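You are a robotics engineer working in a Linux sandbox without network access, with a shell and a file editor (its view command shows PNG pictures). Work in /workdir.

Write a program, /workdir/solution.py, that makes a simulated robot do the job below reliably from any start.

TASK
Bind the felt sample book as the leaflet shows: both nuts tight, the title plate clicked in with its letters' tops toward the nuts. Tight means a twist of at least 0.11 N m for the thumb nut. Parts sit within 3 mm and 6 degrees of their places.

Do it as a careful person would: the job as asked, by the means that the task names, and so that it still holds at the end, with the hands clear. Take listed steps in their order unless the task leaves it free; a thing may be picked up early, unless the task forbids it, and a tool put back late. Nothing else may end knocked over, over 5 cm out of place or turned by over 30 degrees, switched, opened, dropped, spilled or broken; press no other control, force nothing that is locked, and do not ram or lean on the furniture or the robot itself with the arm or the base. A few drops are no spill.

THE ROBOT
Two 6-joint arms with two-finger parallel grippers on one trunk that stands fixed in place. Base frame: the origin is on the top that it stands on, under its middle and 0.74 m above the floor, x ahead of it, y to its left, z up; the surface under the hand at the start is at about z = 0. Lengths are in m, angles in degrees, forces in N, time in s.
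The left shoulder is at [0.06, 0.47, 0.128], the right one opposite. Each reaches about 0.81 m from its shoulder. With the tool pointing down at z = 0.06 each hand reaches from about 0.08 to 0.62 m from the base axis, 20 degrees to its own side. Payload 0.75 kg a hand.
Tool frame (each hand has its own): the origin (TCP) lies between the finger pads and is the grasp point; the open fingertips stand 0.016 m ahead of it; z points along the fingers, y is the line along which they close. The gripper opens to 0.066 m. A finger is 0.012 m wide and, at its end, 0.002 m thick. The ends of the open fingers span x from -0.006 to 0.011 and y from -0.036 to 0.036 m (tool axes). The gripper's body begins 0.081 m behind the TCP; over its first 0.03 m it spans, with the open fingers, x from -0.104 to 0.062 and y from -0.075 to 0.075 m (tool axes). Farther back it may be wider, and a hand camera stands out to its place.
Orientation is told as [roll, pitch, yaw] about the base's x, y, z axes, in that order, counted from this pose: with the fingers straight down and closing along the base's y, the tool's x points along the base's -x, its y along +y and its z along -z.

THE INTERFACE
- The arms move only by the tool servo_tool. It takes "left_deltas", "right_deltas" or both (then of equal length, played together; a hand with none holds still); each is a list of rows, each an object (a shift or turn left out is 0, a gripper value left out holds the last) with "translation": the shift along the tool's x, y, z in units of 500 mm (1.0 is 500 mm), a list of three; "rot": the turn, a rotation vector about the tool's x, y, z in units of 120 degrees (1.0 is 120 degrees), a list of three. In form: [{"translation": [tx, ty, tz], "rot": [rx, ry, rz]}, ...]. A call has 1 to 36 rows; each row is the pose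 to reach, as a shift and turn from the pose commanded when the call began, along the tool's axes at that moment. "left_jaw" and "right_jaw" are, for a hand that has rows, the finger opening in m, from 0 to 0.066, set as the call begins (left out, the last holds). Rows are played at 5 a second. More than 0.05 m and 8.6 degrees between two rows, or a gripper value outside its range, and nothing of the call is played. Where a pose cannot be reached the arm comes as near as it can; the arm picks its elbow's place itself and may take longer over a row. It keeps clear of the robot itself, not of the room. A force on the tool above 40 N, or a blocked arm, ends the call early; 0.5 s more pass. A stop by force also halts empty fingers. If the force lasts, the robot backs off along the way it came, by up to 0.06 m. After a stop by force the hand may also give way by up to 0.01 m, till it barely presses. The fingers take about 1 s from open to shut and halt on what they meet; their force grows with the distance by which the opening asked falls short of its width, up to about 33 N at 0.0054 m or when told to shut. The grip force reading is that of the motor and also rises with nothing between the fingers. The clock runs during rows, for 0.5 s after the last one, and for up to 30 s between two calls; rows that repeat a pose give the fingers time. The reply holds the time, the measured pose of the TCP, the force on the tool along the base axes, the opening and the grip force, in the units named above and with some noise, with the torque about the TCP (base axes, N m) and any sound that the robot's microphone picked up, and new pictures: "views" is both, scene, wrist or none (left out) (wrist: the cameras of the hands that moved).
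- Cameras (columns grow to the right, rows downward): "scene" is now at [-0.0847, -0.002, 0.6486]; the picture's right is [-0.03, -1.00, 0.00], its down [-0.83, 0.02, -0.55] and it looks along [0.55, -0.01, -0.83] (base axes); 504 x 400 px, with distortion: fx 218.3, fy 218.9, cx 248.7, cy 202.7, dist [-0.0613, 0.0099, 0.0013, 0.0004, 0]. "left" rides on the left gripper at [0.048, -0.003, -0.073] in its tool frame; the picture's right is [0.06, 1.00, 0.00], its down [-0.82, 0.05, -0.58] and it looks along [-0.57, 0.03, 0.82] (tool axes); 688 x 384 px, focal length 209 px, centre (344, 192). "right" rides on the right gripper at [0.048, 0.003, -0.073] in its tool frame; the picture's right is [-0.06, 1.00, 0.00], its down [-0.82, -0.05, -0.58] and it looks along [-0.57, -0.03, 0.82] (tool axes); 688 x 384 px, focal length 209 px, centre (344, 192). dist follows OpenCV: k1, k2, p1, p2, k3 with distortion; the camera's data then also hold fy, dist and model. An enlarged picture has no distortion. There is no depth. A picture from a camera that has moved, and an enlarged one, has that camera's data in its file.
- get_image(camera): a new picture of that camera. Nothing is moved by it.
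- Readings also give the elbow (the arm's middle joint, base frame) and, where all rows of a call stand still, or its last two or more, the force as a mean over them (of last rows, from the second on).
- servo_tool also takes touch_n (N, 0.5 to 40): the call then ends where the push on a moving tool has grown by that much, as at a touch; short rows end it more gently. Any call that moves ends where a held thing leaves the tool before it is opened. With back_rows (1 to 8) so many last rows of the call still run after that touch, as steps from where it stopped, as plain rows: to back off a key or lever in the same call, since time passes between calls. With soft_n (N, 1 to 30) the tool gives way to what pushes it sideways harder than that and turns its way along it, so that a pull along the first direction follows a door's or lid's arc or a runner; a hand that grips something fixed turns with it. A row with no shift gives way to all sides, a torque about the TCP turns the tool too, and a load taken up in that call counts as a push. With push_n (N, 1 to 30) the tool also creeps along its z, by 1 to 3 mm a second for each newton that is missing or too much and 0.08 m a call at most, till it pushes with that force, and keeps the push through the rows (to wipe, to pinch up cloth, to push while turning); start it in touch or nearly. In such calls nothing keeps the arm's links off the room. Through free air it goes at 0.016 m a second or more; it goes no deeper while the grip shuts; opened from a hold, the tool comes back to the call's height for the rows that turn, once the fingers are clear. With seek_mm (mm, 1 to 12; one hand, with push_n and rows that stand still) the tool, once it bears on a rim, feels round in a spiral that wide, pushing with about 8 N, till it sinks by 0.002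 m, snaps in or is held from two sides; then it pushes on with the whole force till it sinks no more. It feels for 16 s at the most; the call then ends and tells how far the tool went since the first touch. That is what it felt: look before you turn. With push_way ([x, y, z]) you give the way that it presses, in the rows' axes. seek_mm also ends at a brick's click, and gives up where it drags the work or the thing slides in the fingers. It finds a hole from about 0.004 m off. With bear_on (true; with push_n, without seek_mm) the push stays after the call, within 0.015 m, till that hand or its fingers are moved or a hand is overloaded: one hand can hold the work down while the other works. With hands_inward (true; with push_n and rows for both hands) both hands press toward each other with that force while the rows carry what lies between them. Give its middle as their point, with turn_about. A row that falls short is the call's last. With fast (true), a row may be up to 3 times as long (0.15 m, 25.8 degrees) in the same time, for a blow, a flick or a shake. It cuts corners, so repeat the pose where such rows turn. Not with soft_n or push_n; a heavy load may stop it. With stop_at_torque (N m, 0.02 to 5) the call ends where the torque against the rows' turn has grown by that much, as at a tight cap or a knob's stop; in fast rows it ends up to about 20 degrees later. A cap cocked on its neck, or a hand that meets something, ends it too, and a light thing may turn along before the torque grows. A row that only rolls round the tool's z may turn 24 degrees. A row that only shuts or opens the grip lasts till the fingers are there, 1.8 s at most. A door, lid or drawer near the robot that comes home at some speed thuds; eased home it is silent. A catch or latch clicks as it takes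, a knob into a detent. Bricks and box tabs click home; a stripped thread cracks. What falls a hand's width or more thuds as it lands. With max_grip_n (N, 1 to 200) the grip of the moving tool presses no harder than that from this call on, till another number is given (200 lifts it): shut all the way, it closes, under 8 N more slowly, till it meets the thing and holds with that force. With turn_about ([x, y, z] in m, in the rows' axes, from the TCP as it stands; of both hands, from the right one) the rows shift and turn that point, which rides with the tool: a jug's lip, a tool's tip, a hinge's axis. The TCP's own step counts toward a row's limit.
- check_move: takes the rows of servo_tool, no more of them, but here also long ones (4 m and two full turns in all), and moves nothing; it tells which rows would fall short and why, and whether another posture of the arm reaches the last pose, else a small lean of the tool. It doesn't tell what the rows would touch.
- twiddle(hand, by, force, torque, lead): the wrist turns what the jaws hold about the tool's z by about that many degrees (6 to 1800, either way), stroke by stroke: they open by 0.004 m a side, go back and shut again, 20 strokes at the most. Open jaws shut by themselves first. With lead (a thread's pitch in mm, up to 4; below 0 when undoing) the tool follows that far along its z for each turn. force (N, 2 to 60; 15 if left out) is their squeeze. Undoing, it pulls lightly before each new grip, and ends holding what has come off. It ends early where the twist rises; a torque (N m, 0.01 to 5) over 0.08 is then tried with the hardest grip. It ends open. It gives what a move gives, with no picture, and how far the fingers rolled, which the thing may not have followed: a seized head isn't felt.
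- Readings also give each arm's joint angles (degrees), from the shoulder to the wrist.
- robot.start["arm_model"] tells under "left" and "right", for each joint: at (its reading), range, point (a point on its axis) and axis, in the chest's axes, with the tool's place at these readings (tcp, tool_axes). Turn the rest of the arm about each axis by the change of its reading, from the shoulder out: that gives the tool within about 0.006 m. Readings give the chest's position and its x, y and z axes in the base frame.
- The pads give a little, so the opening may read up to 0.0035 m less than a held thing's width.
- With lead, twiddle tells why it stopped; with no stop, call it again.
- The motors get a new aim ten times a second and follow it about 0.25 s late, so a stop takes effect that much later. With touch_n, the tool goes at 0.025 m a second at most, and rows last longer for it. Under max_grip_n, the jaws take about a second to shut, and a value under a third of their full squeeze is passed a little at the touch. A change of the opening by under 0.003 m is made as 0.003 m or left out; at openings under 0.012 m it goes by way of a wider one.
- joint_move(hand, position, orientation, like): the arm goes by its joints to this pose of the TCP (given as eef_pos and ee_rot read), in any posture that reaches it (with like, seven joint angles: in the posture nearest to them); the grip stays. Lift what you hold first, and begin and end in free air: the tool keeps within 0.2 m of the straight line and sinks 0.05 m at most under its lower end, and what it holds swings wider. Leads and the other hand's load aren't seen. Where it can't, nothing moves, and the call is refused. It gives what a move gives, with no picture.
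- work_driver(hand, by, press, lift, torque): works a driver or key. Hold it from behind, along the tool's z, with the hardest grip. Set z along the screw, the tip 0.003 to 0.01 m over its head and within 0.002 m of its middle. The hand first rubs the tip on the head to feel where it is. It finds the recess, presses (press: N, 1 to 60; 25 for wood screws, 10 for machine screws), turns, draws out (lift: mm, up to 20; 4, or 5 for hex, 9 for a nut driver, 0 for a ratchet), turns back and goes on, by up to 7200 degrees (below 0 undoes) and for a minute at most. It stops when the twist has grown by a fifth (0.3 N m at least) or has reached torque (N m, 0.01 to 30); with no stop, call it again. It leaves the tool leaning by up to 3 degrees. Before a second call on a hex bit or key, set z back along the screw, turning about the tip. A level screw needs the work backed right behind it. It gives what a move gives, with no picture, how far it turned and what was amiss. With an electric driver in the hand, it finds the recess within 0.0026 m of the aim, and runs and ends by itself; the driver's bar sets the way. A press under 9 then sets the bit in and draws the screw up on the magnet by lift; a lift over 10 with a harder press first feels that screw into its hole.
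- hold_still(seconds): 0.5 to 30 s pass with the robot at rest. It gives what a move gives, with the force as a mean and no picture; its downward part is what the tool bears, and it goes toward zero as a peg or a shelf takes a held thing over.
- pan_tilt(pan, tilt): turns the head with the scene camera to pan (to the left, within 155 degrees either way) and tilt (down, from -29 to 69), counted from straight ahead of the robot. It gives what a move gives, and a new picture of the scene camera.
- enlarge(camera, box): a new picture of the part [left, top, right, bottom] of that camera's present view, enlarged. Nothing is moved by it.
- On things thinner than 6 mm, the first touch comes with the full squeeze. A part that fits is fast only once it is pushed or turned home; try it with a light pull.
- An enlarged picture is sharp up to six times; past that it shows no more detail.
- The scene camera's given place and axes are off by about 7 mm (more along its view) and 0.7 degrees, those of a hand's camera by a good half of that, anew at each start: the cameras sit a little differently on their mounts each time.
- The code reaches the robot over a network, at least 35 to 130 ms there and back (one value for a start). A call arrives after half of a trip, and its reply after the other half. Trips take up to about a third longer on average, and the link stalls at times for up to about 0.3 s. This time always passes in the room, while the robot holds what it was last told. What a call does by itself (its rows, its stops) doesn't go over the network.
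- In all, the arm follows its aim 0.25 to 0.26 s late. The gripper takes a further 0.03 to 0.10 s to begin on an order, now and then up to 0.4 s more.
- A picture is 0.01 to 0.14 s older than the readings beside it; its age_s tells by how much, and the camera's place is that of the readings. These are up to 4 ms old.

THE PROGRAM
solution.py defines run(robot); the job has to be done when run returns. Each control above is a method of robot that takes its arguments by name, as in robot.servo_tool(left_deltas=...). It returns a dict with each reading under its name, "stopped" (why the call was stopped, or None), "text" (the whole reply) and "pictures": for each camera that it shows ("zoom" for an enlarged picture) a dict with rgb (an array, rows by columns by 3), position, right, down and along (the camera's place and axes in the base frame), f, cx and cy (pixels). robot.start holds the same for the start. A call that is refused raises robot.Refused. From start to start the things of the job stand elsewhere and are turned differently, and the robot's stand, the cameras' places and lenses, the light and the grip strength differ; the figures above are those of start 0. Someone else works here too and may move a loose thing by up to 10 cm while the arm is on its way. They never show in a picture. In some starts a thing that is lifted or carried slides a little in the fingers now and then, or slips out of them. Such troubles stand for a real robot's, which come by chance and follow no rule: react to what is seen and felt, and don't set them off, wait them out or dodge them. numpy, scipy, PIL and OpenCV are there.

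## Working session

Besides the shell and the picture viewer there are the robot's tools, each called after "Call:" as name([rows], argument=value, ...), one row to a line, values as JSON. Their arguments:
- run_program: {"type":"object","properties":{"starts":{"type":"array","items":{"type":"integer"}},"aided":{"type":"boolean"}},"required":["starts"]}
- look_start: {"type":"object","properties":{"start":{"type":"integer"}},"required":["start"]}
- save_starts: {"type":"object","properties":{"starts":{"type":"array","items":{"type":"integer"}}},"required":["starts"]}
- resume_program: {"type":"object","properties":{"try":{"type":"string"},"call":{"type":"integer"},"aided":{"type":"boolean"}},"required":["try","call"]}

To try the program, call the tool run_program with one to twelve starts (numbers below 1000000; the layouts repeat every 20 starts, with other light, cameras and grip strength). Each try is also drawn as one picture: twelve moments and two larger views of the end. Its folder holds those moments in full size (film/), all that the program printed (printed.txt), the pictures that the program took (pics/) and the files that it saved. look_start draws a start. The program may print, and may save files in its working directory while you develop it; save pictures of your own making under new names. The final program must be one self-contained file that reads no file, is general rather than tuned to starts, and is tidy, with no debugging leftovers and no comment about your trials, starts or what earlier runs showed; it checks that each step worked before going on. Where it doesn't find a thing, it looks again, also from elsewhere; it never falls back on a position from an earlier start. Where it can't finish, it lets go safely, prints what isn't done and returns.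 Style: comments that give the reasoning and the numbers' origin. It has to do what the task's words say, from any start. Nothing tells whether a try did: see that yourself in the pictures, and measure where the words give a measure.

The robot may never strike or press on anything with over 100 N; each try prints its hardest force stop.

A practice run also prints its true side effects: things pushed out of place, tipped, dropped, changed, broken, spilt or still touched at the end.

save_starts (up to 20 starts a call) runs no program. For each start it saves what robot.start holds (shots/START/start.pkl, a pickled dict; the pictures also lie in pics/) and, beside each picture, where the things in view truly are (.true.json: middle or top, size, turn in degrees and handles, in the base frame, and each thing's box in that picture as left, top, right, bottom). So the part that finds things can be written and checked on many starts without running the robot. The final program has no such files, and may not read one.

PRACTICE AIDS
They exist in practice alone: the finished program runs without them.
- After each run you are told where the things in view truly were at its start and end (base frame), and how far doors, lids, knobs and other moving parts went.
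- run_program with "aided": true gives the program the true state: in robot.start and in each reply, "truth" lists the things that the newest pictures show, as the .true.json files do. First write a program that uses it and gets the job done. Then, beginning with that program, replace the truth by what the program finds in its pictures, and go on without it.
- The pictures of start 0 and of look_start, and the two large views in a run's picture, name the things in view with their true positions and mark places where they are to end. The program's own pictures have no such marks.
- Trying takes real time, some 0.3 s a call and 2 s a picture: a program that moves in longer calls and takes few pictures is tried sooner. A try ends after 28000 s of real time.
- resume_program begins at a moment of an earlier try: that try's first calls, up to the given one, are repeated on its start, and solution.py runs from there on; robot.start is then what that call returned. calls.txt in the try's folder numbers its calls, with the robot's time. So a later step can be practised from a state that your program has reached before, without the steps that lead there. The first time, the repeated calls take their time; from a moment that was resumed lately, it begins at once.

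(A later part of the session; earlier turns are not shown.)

View /workdir/runs/056_start201/film.png

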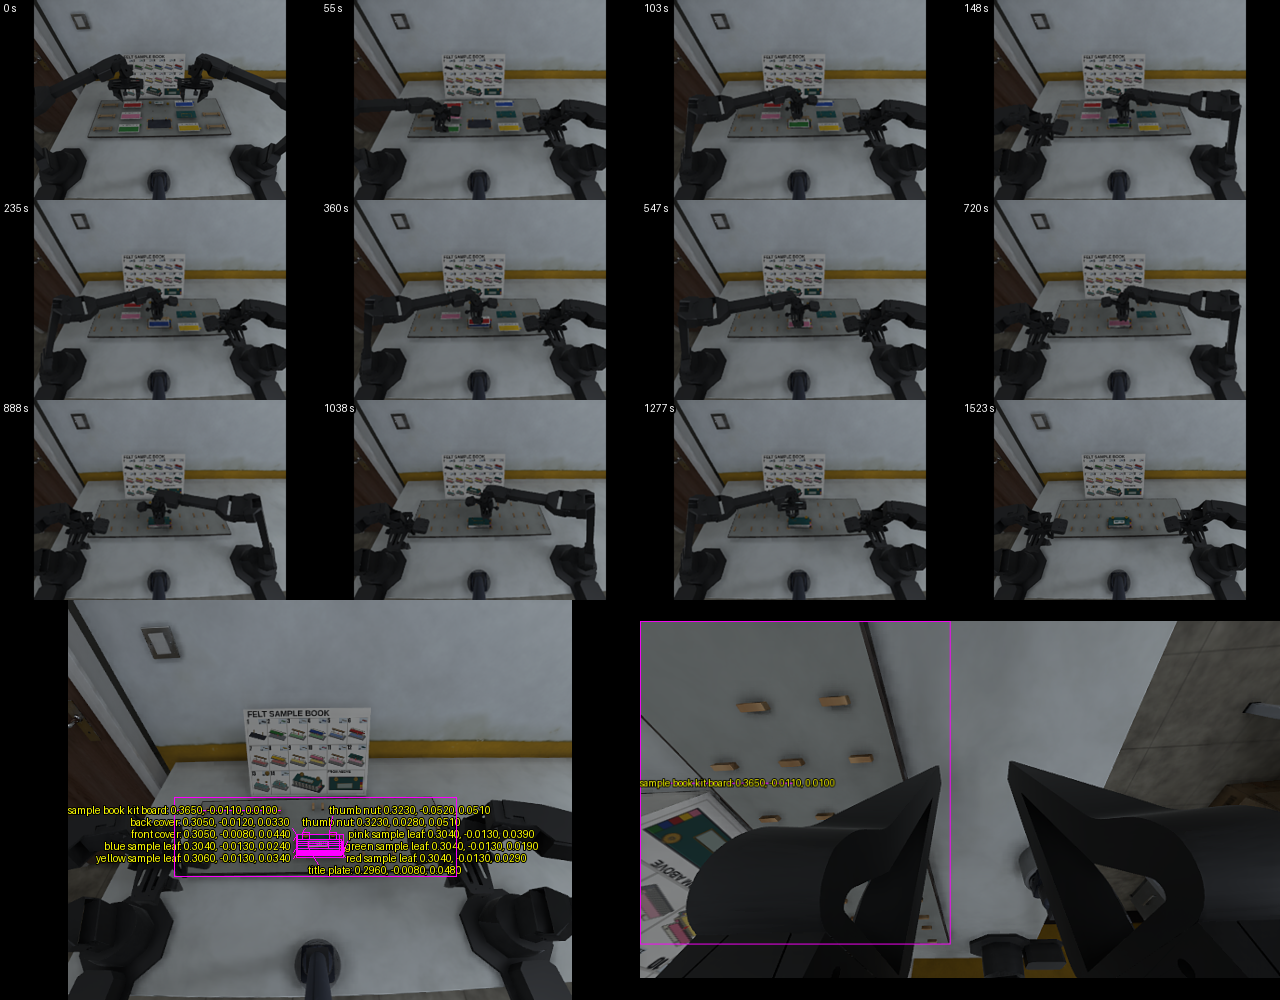

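```bash
cd /workdir && cat build.sh && wc -l src/*.py && cat src/a_vision.py
```

```text
#!/bin/bash
cd /workdir
if [ "$1" = final ]; then
  cat src/a_vision.py src/b_kit.py src/c_arm.py src/d_job.py | grep -v '#D$' > solution.py
else
  cat src/a_vision.py src/b_kit.py src/c_arm.py src/d_job.py tools/tail.py $1 > solution.py
fi
python -m py_compile solution.py
  547 src/a_vision.py
  203 src/b_kit.py
  281 src/c_arm.py
  791 src/d_job.py
 1822 total
from contextlib import suppress
from functools import lru_cache
from itertools import product

import cv2
import numpy as np
from scipy.linalg import block_diag
from scipy.ndimage import gaussian_filter1d
from scipy.optimize import lsq_linear
from scipy.spatial import ConvexHull
from scipy.spatial.transform import Rotation

MM = 0.001
DEG = np.pi / 180
UP = np.array([0.0, 0.0, 1.0])
CAMERA = "camera"


# ---------------------------------------------------------------- poses

def pose(rot=None, at=(0, 0, 0)):
    T = np.eye(4)
    if rot is not None:
        T[:3, :3] = rot
    T[:3, 3] = at
    return T


def turn(vector):
    return Rotation.from_rotvec(vector).as_matrix()


def turn_vector(rot):
    return Rotation.from_matrix(rot).as_rotvec()


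def inverse(T):
    return pose(T[:3, :3].T, -T[:3, :3].T @ T[:3, 3])


def apply(T, points):
    return np.asarray(points) @ T[:3, :3].T + T[:3, 3]


def unit(v):
    return v / np.maximum(np.linalg.norm(v, axis=-1, keepdims=True), 1e-12)


def nudged(T, step):
    """T shifted by step[:3] and turned by step[3:] about its own origin (outer axes)."""
    return pose(turn(step[3:]) @ T[:3, :3], T[:3, 3] + step[:3])


def gap(goal, now):
    """The step for which nudged(now, step) is goal."""
    return np.r_[goal[:3, 3] - now[:3, 3], turn_vector(goal[:3, :3] @ now[:3, :3].T)]


def level_pose(at, yaw):
    return pose(turn(UP * yaw), at)


def raised(T, height):
    return pose(T[:3, :3], T[:3, 3] + height * UP)


# ---------------------------------------------------------------- shapes

class Solid:
    """A convex piece of one colour, in mm; colour None only hides what is behind it.

    A flat piece may have upright holes, each given as (x, y, radius).
    """

    def __init__(self, corners, colour, edges=True, holes=()):
        self.corners = np.array(corners, float) * MM
        self.colour = None if colour is None else np.array(colour, float)
        self.holes = np.array(holes, float) * MM
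        hull = ConvexHull(self.corners)
        self.planes, face = np.unique(hull.equations.round(7), axis=0, return_inverse=True)
        face = face.ravel()
        found = []  # each edge: its two corners and the two faces that meet in it
        for i, (triangle, neighbours) in enumerate(zip(hull.simplices, hull.neighbors)):
            for k, j in enumerate(neighbours):
                if edges and colour is not None and face[i] < face[j]:
                    found.append([*np.delete(triangle, k), face[i], face[j]])
        faces = self.planes[:, 2].argmin(), self.planes[:, 2].argmax()
        for x, y, radius in self.holes:
            for z in (self.corners[:, 2].min(), self.corners[:, 2].max()):
                found += [[len(self.corners) + k, len(self.corners) + (k + 1) % 24, *faces] for k in range(24)]
                self.corners = np.vstack([self.corners, ring(x, y, z, radius, 24)])
        self.edges = np.array(found, int).reshape(-1, 4)


def ring(x, y, z, radius, sides):
    angles = np.arange(sides) * 2 * np.pi / sides
    return np.c_[x + radius * np.cos(angles), y + radius * np.sin(angles), np.full(sides, z)]


def box(xs, ys, zs, colour, **more):
    return Solid([(x, y, z) for x in xs for y in ys for z in zs], colour, **more)


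def drum(x, y, profile, colour, sides=16, **more):
    """An upright round piece; profile lists (radius, height)."""
    return Solid(np.vstack([ring(x, y, z, r, sides) for r, z in profile]), colour, **more)


def spread_of(shift, turning):
    """Covariance of a step, from standard deviations in mm and degrees (one each, or three)."""
    return np.diag(np.r_[np.broadcast_to(shift, 3) * MM, np.broadcast_to(turning, 3) * DEG] ** 2)


def leeway_of(shift, turning):
    return np.sqrt(np.diag(spread_of(shift, turning)))


def turned_spread(spread, rot):
    both = block_diag(rot, rot)
    return both @ spread @ both.T


def at_least(spread, least):
    """The spread, widened wherever it is narrower than a diagonal one."""
    scale = np.sqrt(np.outer(np.diag(least), np.diag(least)))
    values, vectors = np.linalg.eigh(spread / scale)
    return (vectors * np.maximum(values, 1)) @ vectors.T * scale


class Thing:
    """Solids at a pose T that is known within `spread`.

    A thing that rides on another, or on the CAMERA, goes with it, and its spread counts from there.
    """

    def __init__(self, name, solids, T, spread=None, rides=None):
        self.name, self.solids, self.T, self.spread, self.rides = name, solids, T, spread, rides

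    def shape(self):
        return np.vstack([solid.corners for solid in self.solids])

    def corners(self):
        return apply(self.T, self.shape())


# ---------------------------------------------------------------- pictures

OPPONENTS = np.array([[1, -1, 0], [0.55, 0.55, -1.1]], np.float32)


def tones(rgb):
    """Log brightness and two hue ratios. A shadow changes the first and leaves the others."""
    light = rgb.mean(-1, keepdims=True) + 20
    return np.concatenate([np.log(light), rgb @ OPPONENTS.T / light], -1)


def contrasts(profiles):
    """The steps in brightness and hue along colour profiles, relative to each one's mean brightness."""
    steps = np.diff(profiles, axis=1) / (profiles.mean((1, 2), keepdims=True) + 20)
    return np.concatenate([steps.mean(-1, keepdims=True), steps @ OPPONENTS.T], -1)


class View:
    """A picture, its lens, and T, where the camera is believed to be (x right, y down)."""

    def __init__(self, picture, T):
        rgb = np.ascontiguousarray(picture["rgb"])
        self.f, self.centre = picture["f"], np.array([picture["cx"], picture["cy"]]) - 0.5
        if "dist" in picture:
            K = np.array([[self.f, 0, self.centre[0]], [0, picture["fy"], self.centre[1]], [0, 0, 1]])
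            plain = np.array([[self.f, 0, self.centre[0]], [0, self.f, self.centre[1]], [0, 0, 1]])
            rgb = cv2.undistort(rgb, K, np.array(picture["dist"], float), None, plain)
        self.rgb, self.T = rgb.astype(np.float32), T
        self.size = np.array(rgb.shape[1::-1])
        self.blurred = {}

    def smooth(self, scale):
        if scale not in self.blurred:
            self.blurred[scale] = cv2.GaussianBlur(self.rgb, (0, 0), 0.7 * scale)
        return self.blurred[scale]

    def project(self, points):
        local = apply(inverse(self.T), points)
        return local[..., :2] / np.maximum(local[..., 2:], 1e-6) * self.f + self.centre

    def rays(self, pixels):
        flat = (np.asarray(pixels, float) - self.centre) / self.f
        return np.concatenate([flat, np.ones_like(flat[..., :1])], -1) @ self.T[:3, :3].T

    def on_level(self, pixels, z):
        rays = self.rays(pixels)
        return self.T[:3, 3] + rays * (z - self.T[2, 3]) / rays[..., 2:]

    def blur(self, thing):
        """By how many pixels a thing's edges may be off."""
        size = np.linalg.norm(thing.corners() - thing.T[:3, 3], axis=1).mean()
        variance = np.linalg.eigvalsh(thing.spread[:3, :3] + thing.spread[3:, 3:] * size ** 2)[-1]
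        return self.f * np.sqrt(variance) / np.linalg.norm(thing.T[:3, 3] - self.T[:3, 3])

    def holds(self, pixels, margin=0):
        return np.all((pixels >= margin) & (pixels <= self.size - 1 - margin), axis=-1)


def camera_pose(picture):
    axes = np.column_stack([picture["right"], picture["down"], picture["along"]])
    return pose(Rotation.from_matrix(axes).as_matrix(), picture["position"])


def sample(image, pixels):
    flat = np.asarray(pixels, np.float32).reshape(-1, 2)
    rows = -(-len(flat) // 1000)
    padded = np.zeros((rows * 1000, 2), np.float32)
    padded[:len(flat)] = flat
    out = cv2.remap(image, padded.reshape(rows, 1000, 2), None, cv2.INTER_LINEAR,
                    borderMode=cv2.BORDER_REPLICATE)
    return out.reshape(rows * 1000, -1)[:len(flat)].reshape(*np.shape(pixels)[:-1], -1)


def render(view, things, pixels):
    """Colour, depth and index of the thing that the model shows at these pixels.

    The colour is NaN where it is unknown: on the robot and beyond the model.
    """
    shape = pixels.shape[:-1]
    pixels = pixels.reshape(-1, 2)
    rays = view.rays(pixels)
    depth = np.full(len(rays), np.inf)
    colour = np.full((len(rays), 3), np.nan)
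    owner = np.full(len(rays), -1)
    u, v = pixels.T.copy()
    for index, thing in enumerate(things):
        to_camera = inverse(view.T) @ thing.T
        eye = apply(inverse(thing.T), view.T[:3, 3])
        for solid in thing.solids:
            local = apply(to_camera, solid.corners)
            if local[:, 2].max() < 0.005:
                continue
            flat = local[:, :2] / np.maximum(local[:, 2:], 1e-4) * view.f + view.centre
            low, high = flat.min(0), flat.max(0)
            near = np.flatnonzero((u >= low[0]) & (u <= high[0]) & (v >= low[1]) & (v <= high[1]))
            if not len(near):
                continue
            normals = solid.planes[:, :3] @ thing.T[:3, :3].T
            slope = rays[near] @ normals.T
            with np.errstate(divide="ignore", invalid="ignore"):
                t = -(solid.planes[:, :3] @ eye + solid.planes[:, 3]) / slope
            entries = np.where(slope < 0, t, -np.inf)
            face = entries.argmax(1)
            enter = entries.max(1)
            leave = np.where(slope > 0, t, np.inf).min(1)
            hit = (enter < leave) & (enter > 0) & (enter < depth[near])
            # Light comes from above: upright faces show about two thirds as bright.
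            shade = 0.65 + 0.35 * np.clip(normals[face, 2], 0, 1)
            for x, y, radius in solid.holes:
                way = (rays[near] @ thing.T[:3, :3])[:, :2]
                enters, leaves = (np.linalg.norm(eye[:2] + way * d[:, None] - [x, y], axis=1) < radius
                                  for d in (enter, leave))
                hit &= ~(enters & leaves)
                shade[enters], enter[enters] = 0.7, leave[enters]  # the hole's wall
            near = near[hit]
            depth[near], owner[near] = enter[hit], index
            colour[near] = np.nan if solid.colour is None else shade[hit, None] * solid.colour
    return colour.reshape(*shape, 3), depth.reshape(shape), owner.reshape(shape)


def outline(view, thing, spacing):
    """Points on the outlines of a thing's solids and their edges' directions, in its own axes."""
    eye = apply(inverse(thing.T), view.T[:3, 3])
    starts, ends = [], []
    for solid in thing.solids:
        facing = solid.planes[:, :3] @ eye + solid.planes[:, 3] > 0
        edges = solid.edges[facing[solid.edges[:, 2]] != facing[solid.edges[:, 3]]]
        starts.append(solid.corners[edges[:, 0]])
        ends.append(solid.corners[edges[:, 1]])
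    starts, ends = np.concatenate(starts), np.concatenate(ends)
    # Cut every edge into 1 mm bits, then keep one bit for each `spacing` pixels.
    counts = np.ceil(np.linalg.norm(ends - starts, axis=1) / MM).astype(int)
    edge = np.repeat(np.arange(len(counts)), counts)
    share = (np.arange(len(edge)) - np.repeat(np.cumsum(counts) - counts, counts) + 0.5) / counts[edge]
    bit = (ends - starts)[edge] / counts[edge, None]
    points = starts[edge] + share[:, None] * (ends - starts)[edge]
    pixels = view.project(apply(thing.T, points))
    length = np.linalg.norm(view.project(apply(thing.T, points + bit)) - pixels, axis=1)
    length = np.where(view.holds(pixels, 2), np.minimum(length, spacing), 0)
    keep = np.diff(np.floor(np.cumsum(length) / spacing), prepend=0) > 0
    return points[keep], unit(bit[keep])


class Edges:
    """The model's edges, looked for in a picture.

    Across each edge the model's colour profile is slid along the picture's, so that
    neighbouring edges and side faces are allowed for. Steps are scale / 2 pixels, and
    score holds the correlation for up to reach * scale pixels either way.
    """

    def __init__(self, view, things, wanted, scale, reach):
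        self.view, self.step, self.slide = view, scale / 2, int(2 * reach)
        parts = [(things[i].T, i, *outline(view, things[i], 3.5 + 1.5 * scale)) for i in wanted]
        index = np.concatenate([np.full(len(points), i) for _, i, points, _ in parts])
        world = np.concatenate([apply(T, points) for T, _, points, _ in parts])
        ahead = np.concatenate([apply(T, points + along * 1e-4) for T, _, points, along in parts])
        pixels = view.project(world)
        tangent = unit(view.project(ahead) - pixels)
        normal = tangent[:, ::-1] * [1, -1]

        def across(steps, sideways=0.0):
            return (pixels + sideways * tangent)[:, None] + steps[:, None] * normal[:, None]

        half = 8
        steps = (np.arange(-half, half) + 0.5) * self.step
        # The two profiles beside a point differ at corners, where an edge has no one normal.
        colour = render(view, things, np.stack([across(steps, -1.2), across(steps, 1.2)]))[0]
        depth = render(view, things, across(np.array([-0.02, 0.02])))[1].min(1)
        model = tones(colour.mean(0))
        jump = model[:, half] - model[:, half - 1]
        use = (np.isfinite(model).all((1, 2)) & view.holds(across(steps[[0, -1]])).all(1)
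               & (depth > apply(inverse(view.T), world)[:, 2] - 0.7 * MM)
               & (np.abs(colour[0] - colour[1]).max(2).mean(1) < 6)
               & (np.linalg.norm(jump, axis=1) > 0.12))
        pixels, tangent, normal, jump = pixels[use], tangent[use], normal[use], jump[use]
        self.index, self.points, self.normal = index[use], world[use], normal
        self.pixels = pixels  #D
        self.score, self.met = np.zeros((len(pixels), 2 * self.slide + 1)), np.zeros(len(pixels), bool)
        if not len(pixels):
            return
        # Where the hue changes, brightness gets little say, as shadows lie beside most parts.
        say = np.ones_like(jump)[:, None]
        say[:, 0, 0] = np.clip(1.1 - 3 * np.linalg.norm(jump[:, 1:], axis=1), 0.3, 1)
        model = contrasts(gaussian_filter1d(colour.mean(0)[use], 1.9, axis=1, mode="nearest")) * say
        steps = (np.arange(-half - self.slide, half + self.slide) + 0.5) * self.step
        seen = np.mean([sample(view.smooth(scale), across(steps, s)) for s in (-1.5, 0, 1.5)], axis=0)
        window = np.hanning(2 * half + 1)[1:-1]
        seen = np.lib.stride_tricks.sliding_window_view(contrasts(seen) * say, len(window), axis=1)
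        power = np.einsum("nwc,nwc,w->n", model, model, window)[:, None]
        # The added power keeps faint grain from correlating as well as a real edge.
        self.score = np.einsum("nscw,nwc,w->ns", seen, model, window) / np.sqrt(
            power * (np.einsum("nscw,nscw,w->ns", seen, seen, window) + 0.04 * power))

    def slopes(self, about):
        """How far each edge moves across itself (pixels) for a step of its thing about a point."""
        local = apply(inverse(self.view.T), self.points)
        flat = local[:, :2] / local[:, 2:]
        shift = np.c_[self.normal, -np.sum(self.normal * flat, axis=1)] * self.view.f / local[:, 2:]
        shift = shift @ self.view.T[:3, :3].T
        return np.c_[shift, np.cross(self.points - about, shift)]

    def vote(self, slopes, mean, spread):
        """The step, from a normal prior, that most edges agree with (cross-entropy search)."""
        random = np.random.default_rng(0)
        gain = np.pad(np.clip(self.score - 0.5, 0, None), ((0, 0), (1, 1)))
        rows = np.arange(len(gain))
        stiffness = np.linalg.inv(spread)
        best, cloud = mean[None], spread
        for count in (1500, 500, 500, 300, 300, 300):
            tries = best[random.integers(len(best), size=count)]
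            tries = np.vstack([best, tries + random.standard_normal((count, 6)) @ np.linalg.cholesky(cloud).T])
            columns = np.rint(tries @ slopes.T / self.step).astype(int) + self.slide + 1
            worth = gain[rows, columns.clip(0, gain.shape[1] - 1)].sum(1)
            worth -= 0.5 * np.einsum("ni,ij,nj->n", tries - mean, stiffness, tries - mean)
            best = tries[np.argsort(-worth)[:25]]
            cloud = 0.4 * np.cov(best.T) + 0.1 * cloud
        return best[0]

    def peaks(self, expected):
        """Each edge's offset (pixels) and correlation at its best peak near the expected offset."""
        offsets = np.arange(-self.slide, self.slide + 1) * self.step
        near = self.score - ((offsets - expected[:, None]) / (12 * self.step)) ** 2
        inner = self.score[:, 1:-1]
        summit = (inner >= self.score[:, :-2]) & (inner >= self.score[:, 2:])
        best = np.where(summit, near[:, 1:-1], -9).argmax(1) + 1
        rows = np.arange(len(best))
        before, peak, after = (self.score[rows, best + k] for k in (-1, 0, 1))
        fine = np.clip(0.5 * (after - before) / np.maximum(2 * peak - before - after, 1e-6), -1, 1)
        return offsets[best] + fine * self.step, np.where(summit[rows, best - 1], peak, 0)

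    def bear_out(self, index, T, share):
        """Whether this share of a thing's edges is met, and about a third of those that run either way.

        A long thing that has moved along itself still has its sides where they were.
        """
        own = self.index == index
        ends = np.abs(self.slopes(T[:3, 3])[:, :3] @ T[:3, :2]).argmax(1) == 1
        return (self.met[own].sum() >= max(12, share * own.sum())
                and all(3 * self.met[some].sum() + 8 >= some.sum() for some in (own & ends, own & ~ends)))


def fit(view, things, free, levels, camera=None, marks=()):
    """Move the free things, and the camera if its spread is given, onto the picture's edges.

    marks are things that stay put and tell where the camera is. levels lists (scale, reach)
    from coarse to fine. Returns the last edges, with how well each was met, and the
    covariance that is left (the camera's block first).
    """
    blocks = ([] if camera is None else [view]) + free
    stiffness = np.linalg.inv(block_diag(*[camera if b is view else b.spread for b in blocks]))
    believed = [b.T.copy() for b in blocks]
    riders = [[t for t in things if t.rides == (CAMERA if b is view else b)] for b in blocks]
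    # A step of the camera moves all that does not ride on it, the other way.
    sways = np.array([[(t is b or t in own) - (b is view) for t in things] for b, own in zip(blocks, riders)])
    wanted = [i for i, t in enumerate(things) if t in free or t in marks or t.rides in free and t.spread is not None]
    for scale, reach in levels:
        edges = Edges(view, things, wanted, scale, reach)
        slopes = np.hstack([edges.slopes(b.T[:3, 3]) * sway[edges.index, None] for b, sway in zip(blocks, sways)])
        mean = np.concatenate([gap(T, b.T) for T, b in zip(believed, blocks)])
        wide = len(blocks) == 1 and reach > 4
        step = edges.vote(slopes, mean, np.linalg.inv(stiffness)) if wide else 0 * mean
        for k in range(8):
            if k % 3 == 0:
                offsets, peak = edges.peaks(slopes @ step)
            miss = offsets - slopes @ step
            noise = scale * max(0.4, 0.7 ** k * reach / 4)
            # Neighbouring points share their errors, so four of them count as one.
            weight = np.clip((peak - 0.55) / 0.25, 0, 1) / (1 + (miss / noise / 2) ** 2) ** 2 / noise ** 2 / 4
            information = slopes.T @ (slopes * weight[:, None]) + stiffness
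            step = np.linalg.solve(information, slopes.T @ (weight * offsets) + stiffness @ mean)
        before = [b.T for b in blocks]
        for b, own in zip(blocks, step.reshape(-1, 6)):
            b.T = nudged(b.T, own)
        for b, T, own in zip(blocks, before, riders):
            carry = b.T @ inverse(T)
            believed = [carry @ was if other in own else was for was, other in zip(believed, blocks)]
            for thing in own:
                thing.T = carry @ thing.T
    edges.miss, edges.peak, edges.offsets = offsets - slopes @ step, peak, offsets  #D
    edges.met = (peak > 0.7) & (np.abs(offsets - slopes @ step) < 1.2 * scale)
    return edges, np.linalg.inv(information)


def coarse_levels(blur):
    """The levels that catch edges lying off by a standard deviation of `blur` pixels."""
    scale = np.clip(blur / 4, 1, 6)
    return [] if blur < 2 else [(scale, 10)] + [(scale / 2, 4)] * int(scale > 2)


def from_above(centre, pixel, side):
    """An empty, square view straight down on a point from far up, x to the right."""
    return View({"rgb": np.zeros((side, side, 3)), "f": 5 / pixel, "cx": side / 2, "cy": side / 2},
                pose(np.diag([1.0, -1.0, -1.0]), centre + 5 * UP))


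def all_pixels(view):
    return np.stack(np.meshgrid(*map(np.arange, view.size)), -1).astype(float)


def unlike(seen, colour):
    """How badly tones match a colour, up to 9. Brightness counts least, as shadows change it."""
    return np.minimum(np.sum(((seen - tones(colour)) / [0.35, 0.13, 0.2]) ** 2, axis=-1), 9)


def true_tones(view, things, pixels):
    """The picture's tones at these pixels, with its exposure and colour cast taken out."""
    grid = all_pixels(view)[::8, ::8]
    ratio = render(view, things, grid)[0] / (sample(view.rgb, grid) + 1)
    known = np.isfinite(ratio[..., 0])
    return tones((sample(view.rgb, pixels) + 1) * (np.median(ratio[known], axis=0) if known.any() else 1))


def presence(view, things, thing):
    """The share of a thing's visible face that looks more like it than like what lies behind it."""
    flat = view.project(thing.corners())
    pixels = np.stack(np.meshgrid(*np.linspace(flat.min(0), flat.max(0), 60).T), -1).reshape(-1, 2)
    pixels = pixels[view.holds(pixels)]
    own, _, owner = render(view, things, pixels)
    behind = render(view, [t for t in things if t is not thing], pixels)[0]
    telling = (owner == things.index(thing)) & (unlike(tones(own), behind) > 2)
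    if telling.sum() < 30:
        return 0.0
    seen = true_tones(view, things, pixels[telling])
    return np.mean(unlike(seen, own[telling]) < unlike(seen, behind[telling]))


def dark_shift(view, points, span):
    """The shift, up to span each way, that lays these points nearest to the outline of what is dark."""
    dark = cv2.threshold(view.smooth(1).mean(-1).astype(np.uint8), 0, 1, cv2.THRESH_OTSU)[1]
    distance = sum(cv2.distanceTransform(side, cv2.DIST_L2, 3) for side in (dark, 1 - dark))
    shifts = np.stack(np.meshgrid(*[np.linspace(-span, span, 25)] * 3), -1).reshape(-1, 1, 3)
    return shifts[sample(distance, view.project(points + shifts)).mean((1, 2)).argmin(), 0]


def likely_places(view, others, part, near, allowed):
    """Where the part, laid flat, would explain the picture better than the other things do.

    Gives up to three (point that its middle is seen against, yaw), the best first.
    """
    pixel = 1.5 * MM
    ground = from_above(near, pixel, 340)
    points = ground.on_level(all_pixels(ground), near[2])
    pixels = view.project(points)
    expected = render(view, others, pixels)[0]
    usable = view.holds(pixels) & np.isfinite(expected[..., 0]) & allowed(points)
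    seen = true_tones(view, others, pixels)
    misfit = np.nan_to_num(unlike(seen, expected))
    sketch = from_above(part.middle, pixel, 101)
    pattern = render(sketch, [Thing("", part.solids, np.eye(4))], all_pixels(sketch))[0]
    colours = np.unique([solid.colour for solid in part.solids], axis=0)
    gains = [((misfit - unlike(seen, colour)) * usable).astype(np.float32) for colour in colours]
    masks = [np.isclose(pattern, colour, atol=1).all(-1).astype(np.float32) for colour in colours]
    yaws = np.arange(0, 360, part.yaw_step)
    scores = np.array([sum(cv2.filter2D(gain, -1, cv2.warpAffine(mask, turning, mask.shape))
                           for gain, mask in zip(gains, masks))
                       for turning in (cv2.getRotationMatrix2D(tuple(sketch.centre), yaw, 1) for yaw in yaws.tolist())])
    best, found = scores.max(0) / np.sum(masks) * allowed(points), []
    while len(found) < 3 and best.max() > 1.2:
        row, column = np.unravel_index(best.argmax(), best.shape)
        found.append((points[row, column], yaws[scores[:, row, column].argmax()] * DEG))
        best[np.linalg.norm(points - points[row, column], axis=-1) < 0.8 * part.width] = 0
    return found


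def ways_to_lie(view, others, part, place, yaw):
    """The poses in which the part could rest where it is seen, each as (worth, pose, spread)."""
    own = part.shape() - part.middle
    xs, ys, _ = np.linspace(own.min(0), own.max(0), 30).T
    footprint = view.project(place + np.array([(x, y, 0) for x in xs for y in ys]) @ turn(UP * yaw).T)
    behind = view.T[2, 3] + view.rays(footprint)[:, 2] * render(view, others, footprint)[1]
    # It rests on the lowest or the highest of what is under it; a rail takes up a twentieth of a page.
    floors = np.unique(np.percentile(np.clip(behind, 0, 0.05), [10, 96], method="nearest").round(3))
    ways = []
    for (worth, tilt, spread), heading, floor in product(part.postures, part.look_alike, floors):
        rot = turn(UP * (yaw + heading)) @ turn(tilt)
        at = view.on_level(view.project(place), floor - (own @ rot[2]).min())
        ways.append((worth, pose(rot, at - rot @ part.middle), spread))
    return ways


def weigh(view, others, part, ways):
    """Fit each way to a picture. Edges that are met add to its worth and missed ones take from it."""
    weighed = []
    for worth, T, spread in ways:
        trial = Thing(part.name, part.solids, T, spread)
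        edges, after = fit(view, others + [trial], [trial], coarse_levels(view.blur(trial)) + [(1.5, 3), (1, 3)])
        # The next picture's camera is itself a little off.
        weighed.append((worth + 2 * edges.met.sum() - len(edges.met), trial.T,
                        np.diag(np.minimum(np.diag(spread), np.diag(after + spread_of(1, 2))))))
    weighed.sort(key=lambda way: -way[0])
    return [way for way in weighed if way[0] > weighed[0][0] - 35]


def clearance(one, other):
    """A lower bound for the distance between two things, from their solids' face planes."""
    def gaps(thing, facing):
        corners = apply(inverse(thing.T) @ facing.T, facing.shape())
        firsts = np.cumsum([0] + [len(solid.corners) for solid in facing.solids[:-1]])
        return np.array([np.minimum.reduceat(corners @ solid.planes[:, :3].T + solid.planes[:, 3], firsts).max(1)
                         for solid in thing.solids])
    return np.maximum(gaps(one, other), gaps(other, one).T).min()
```

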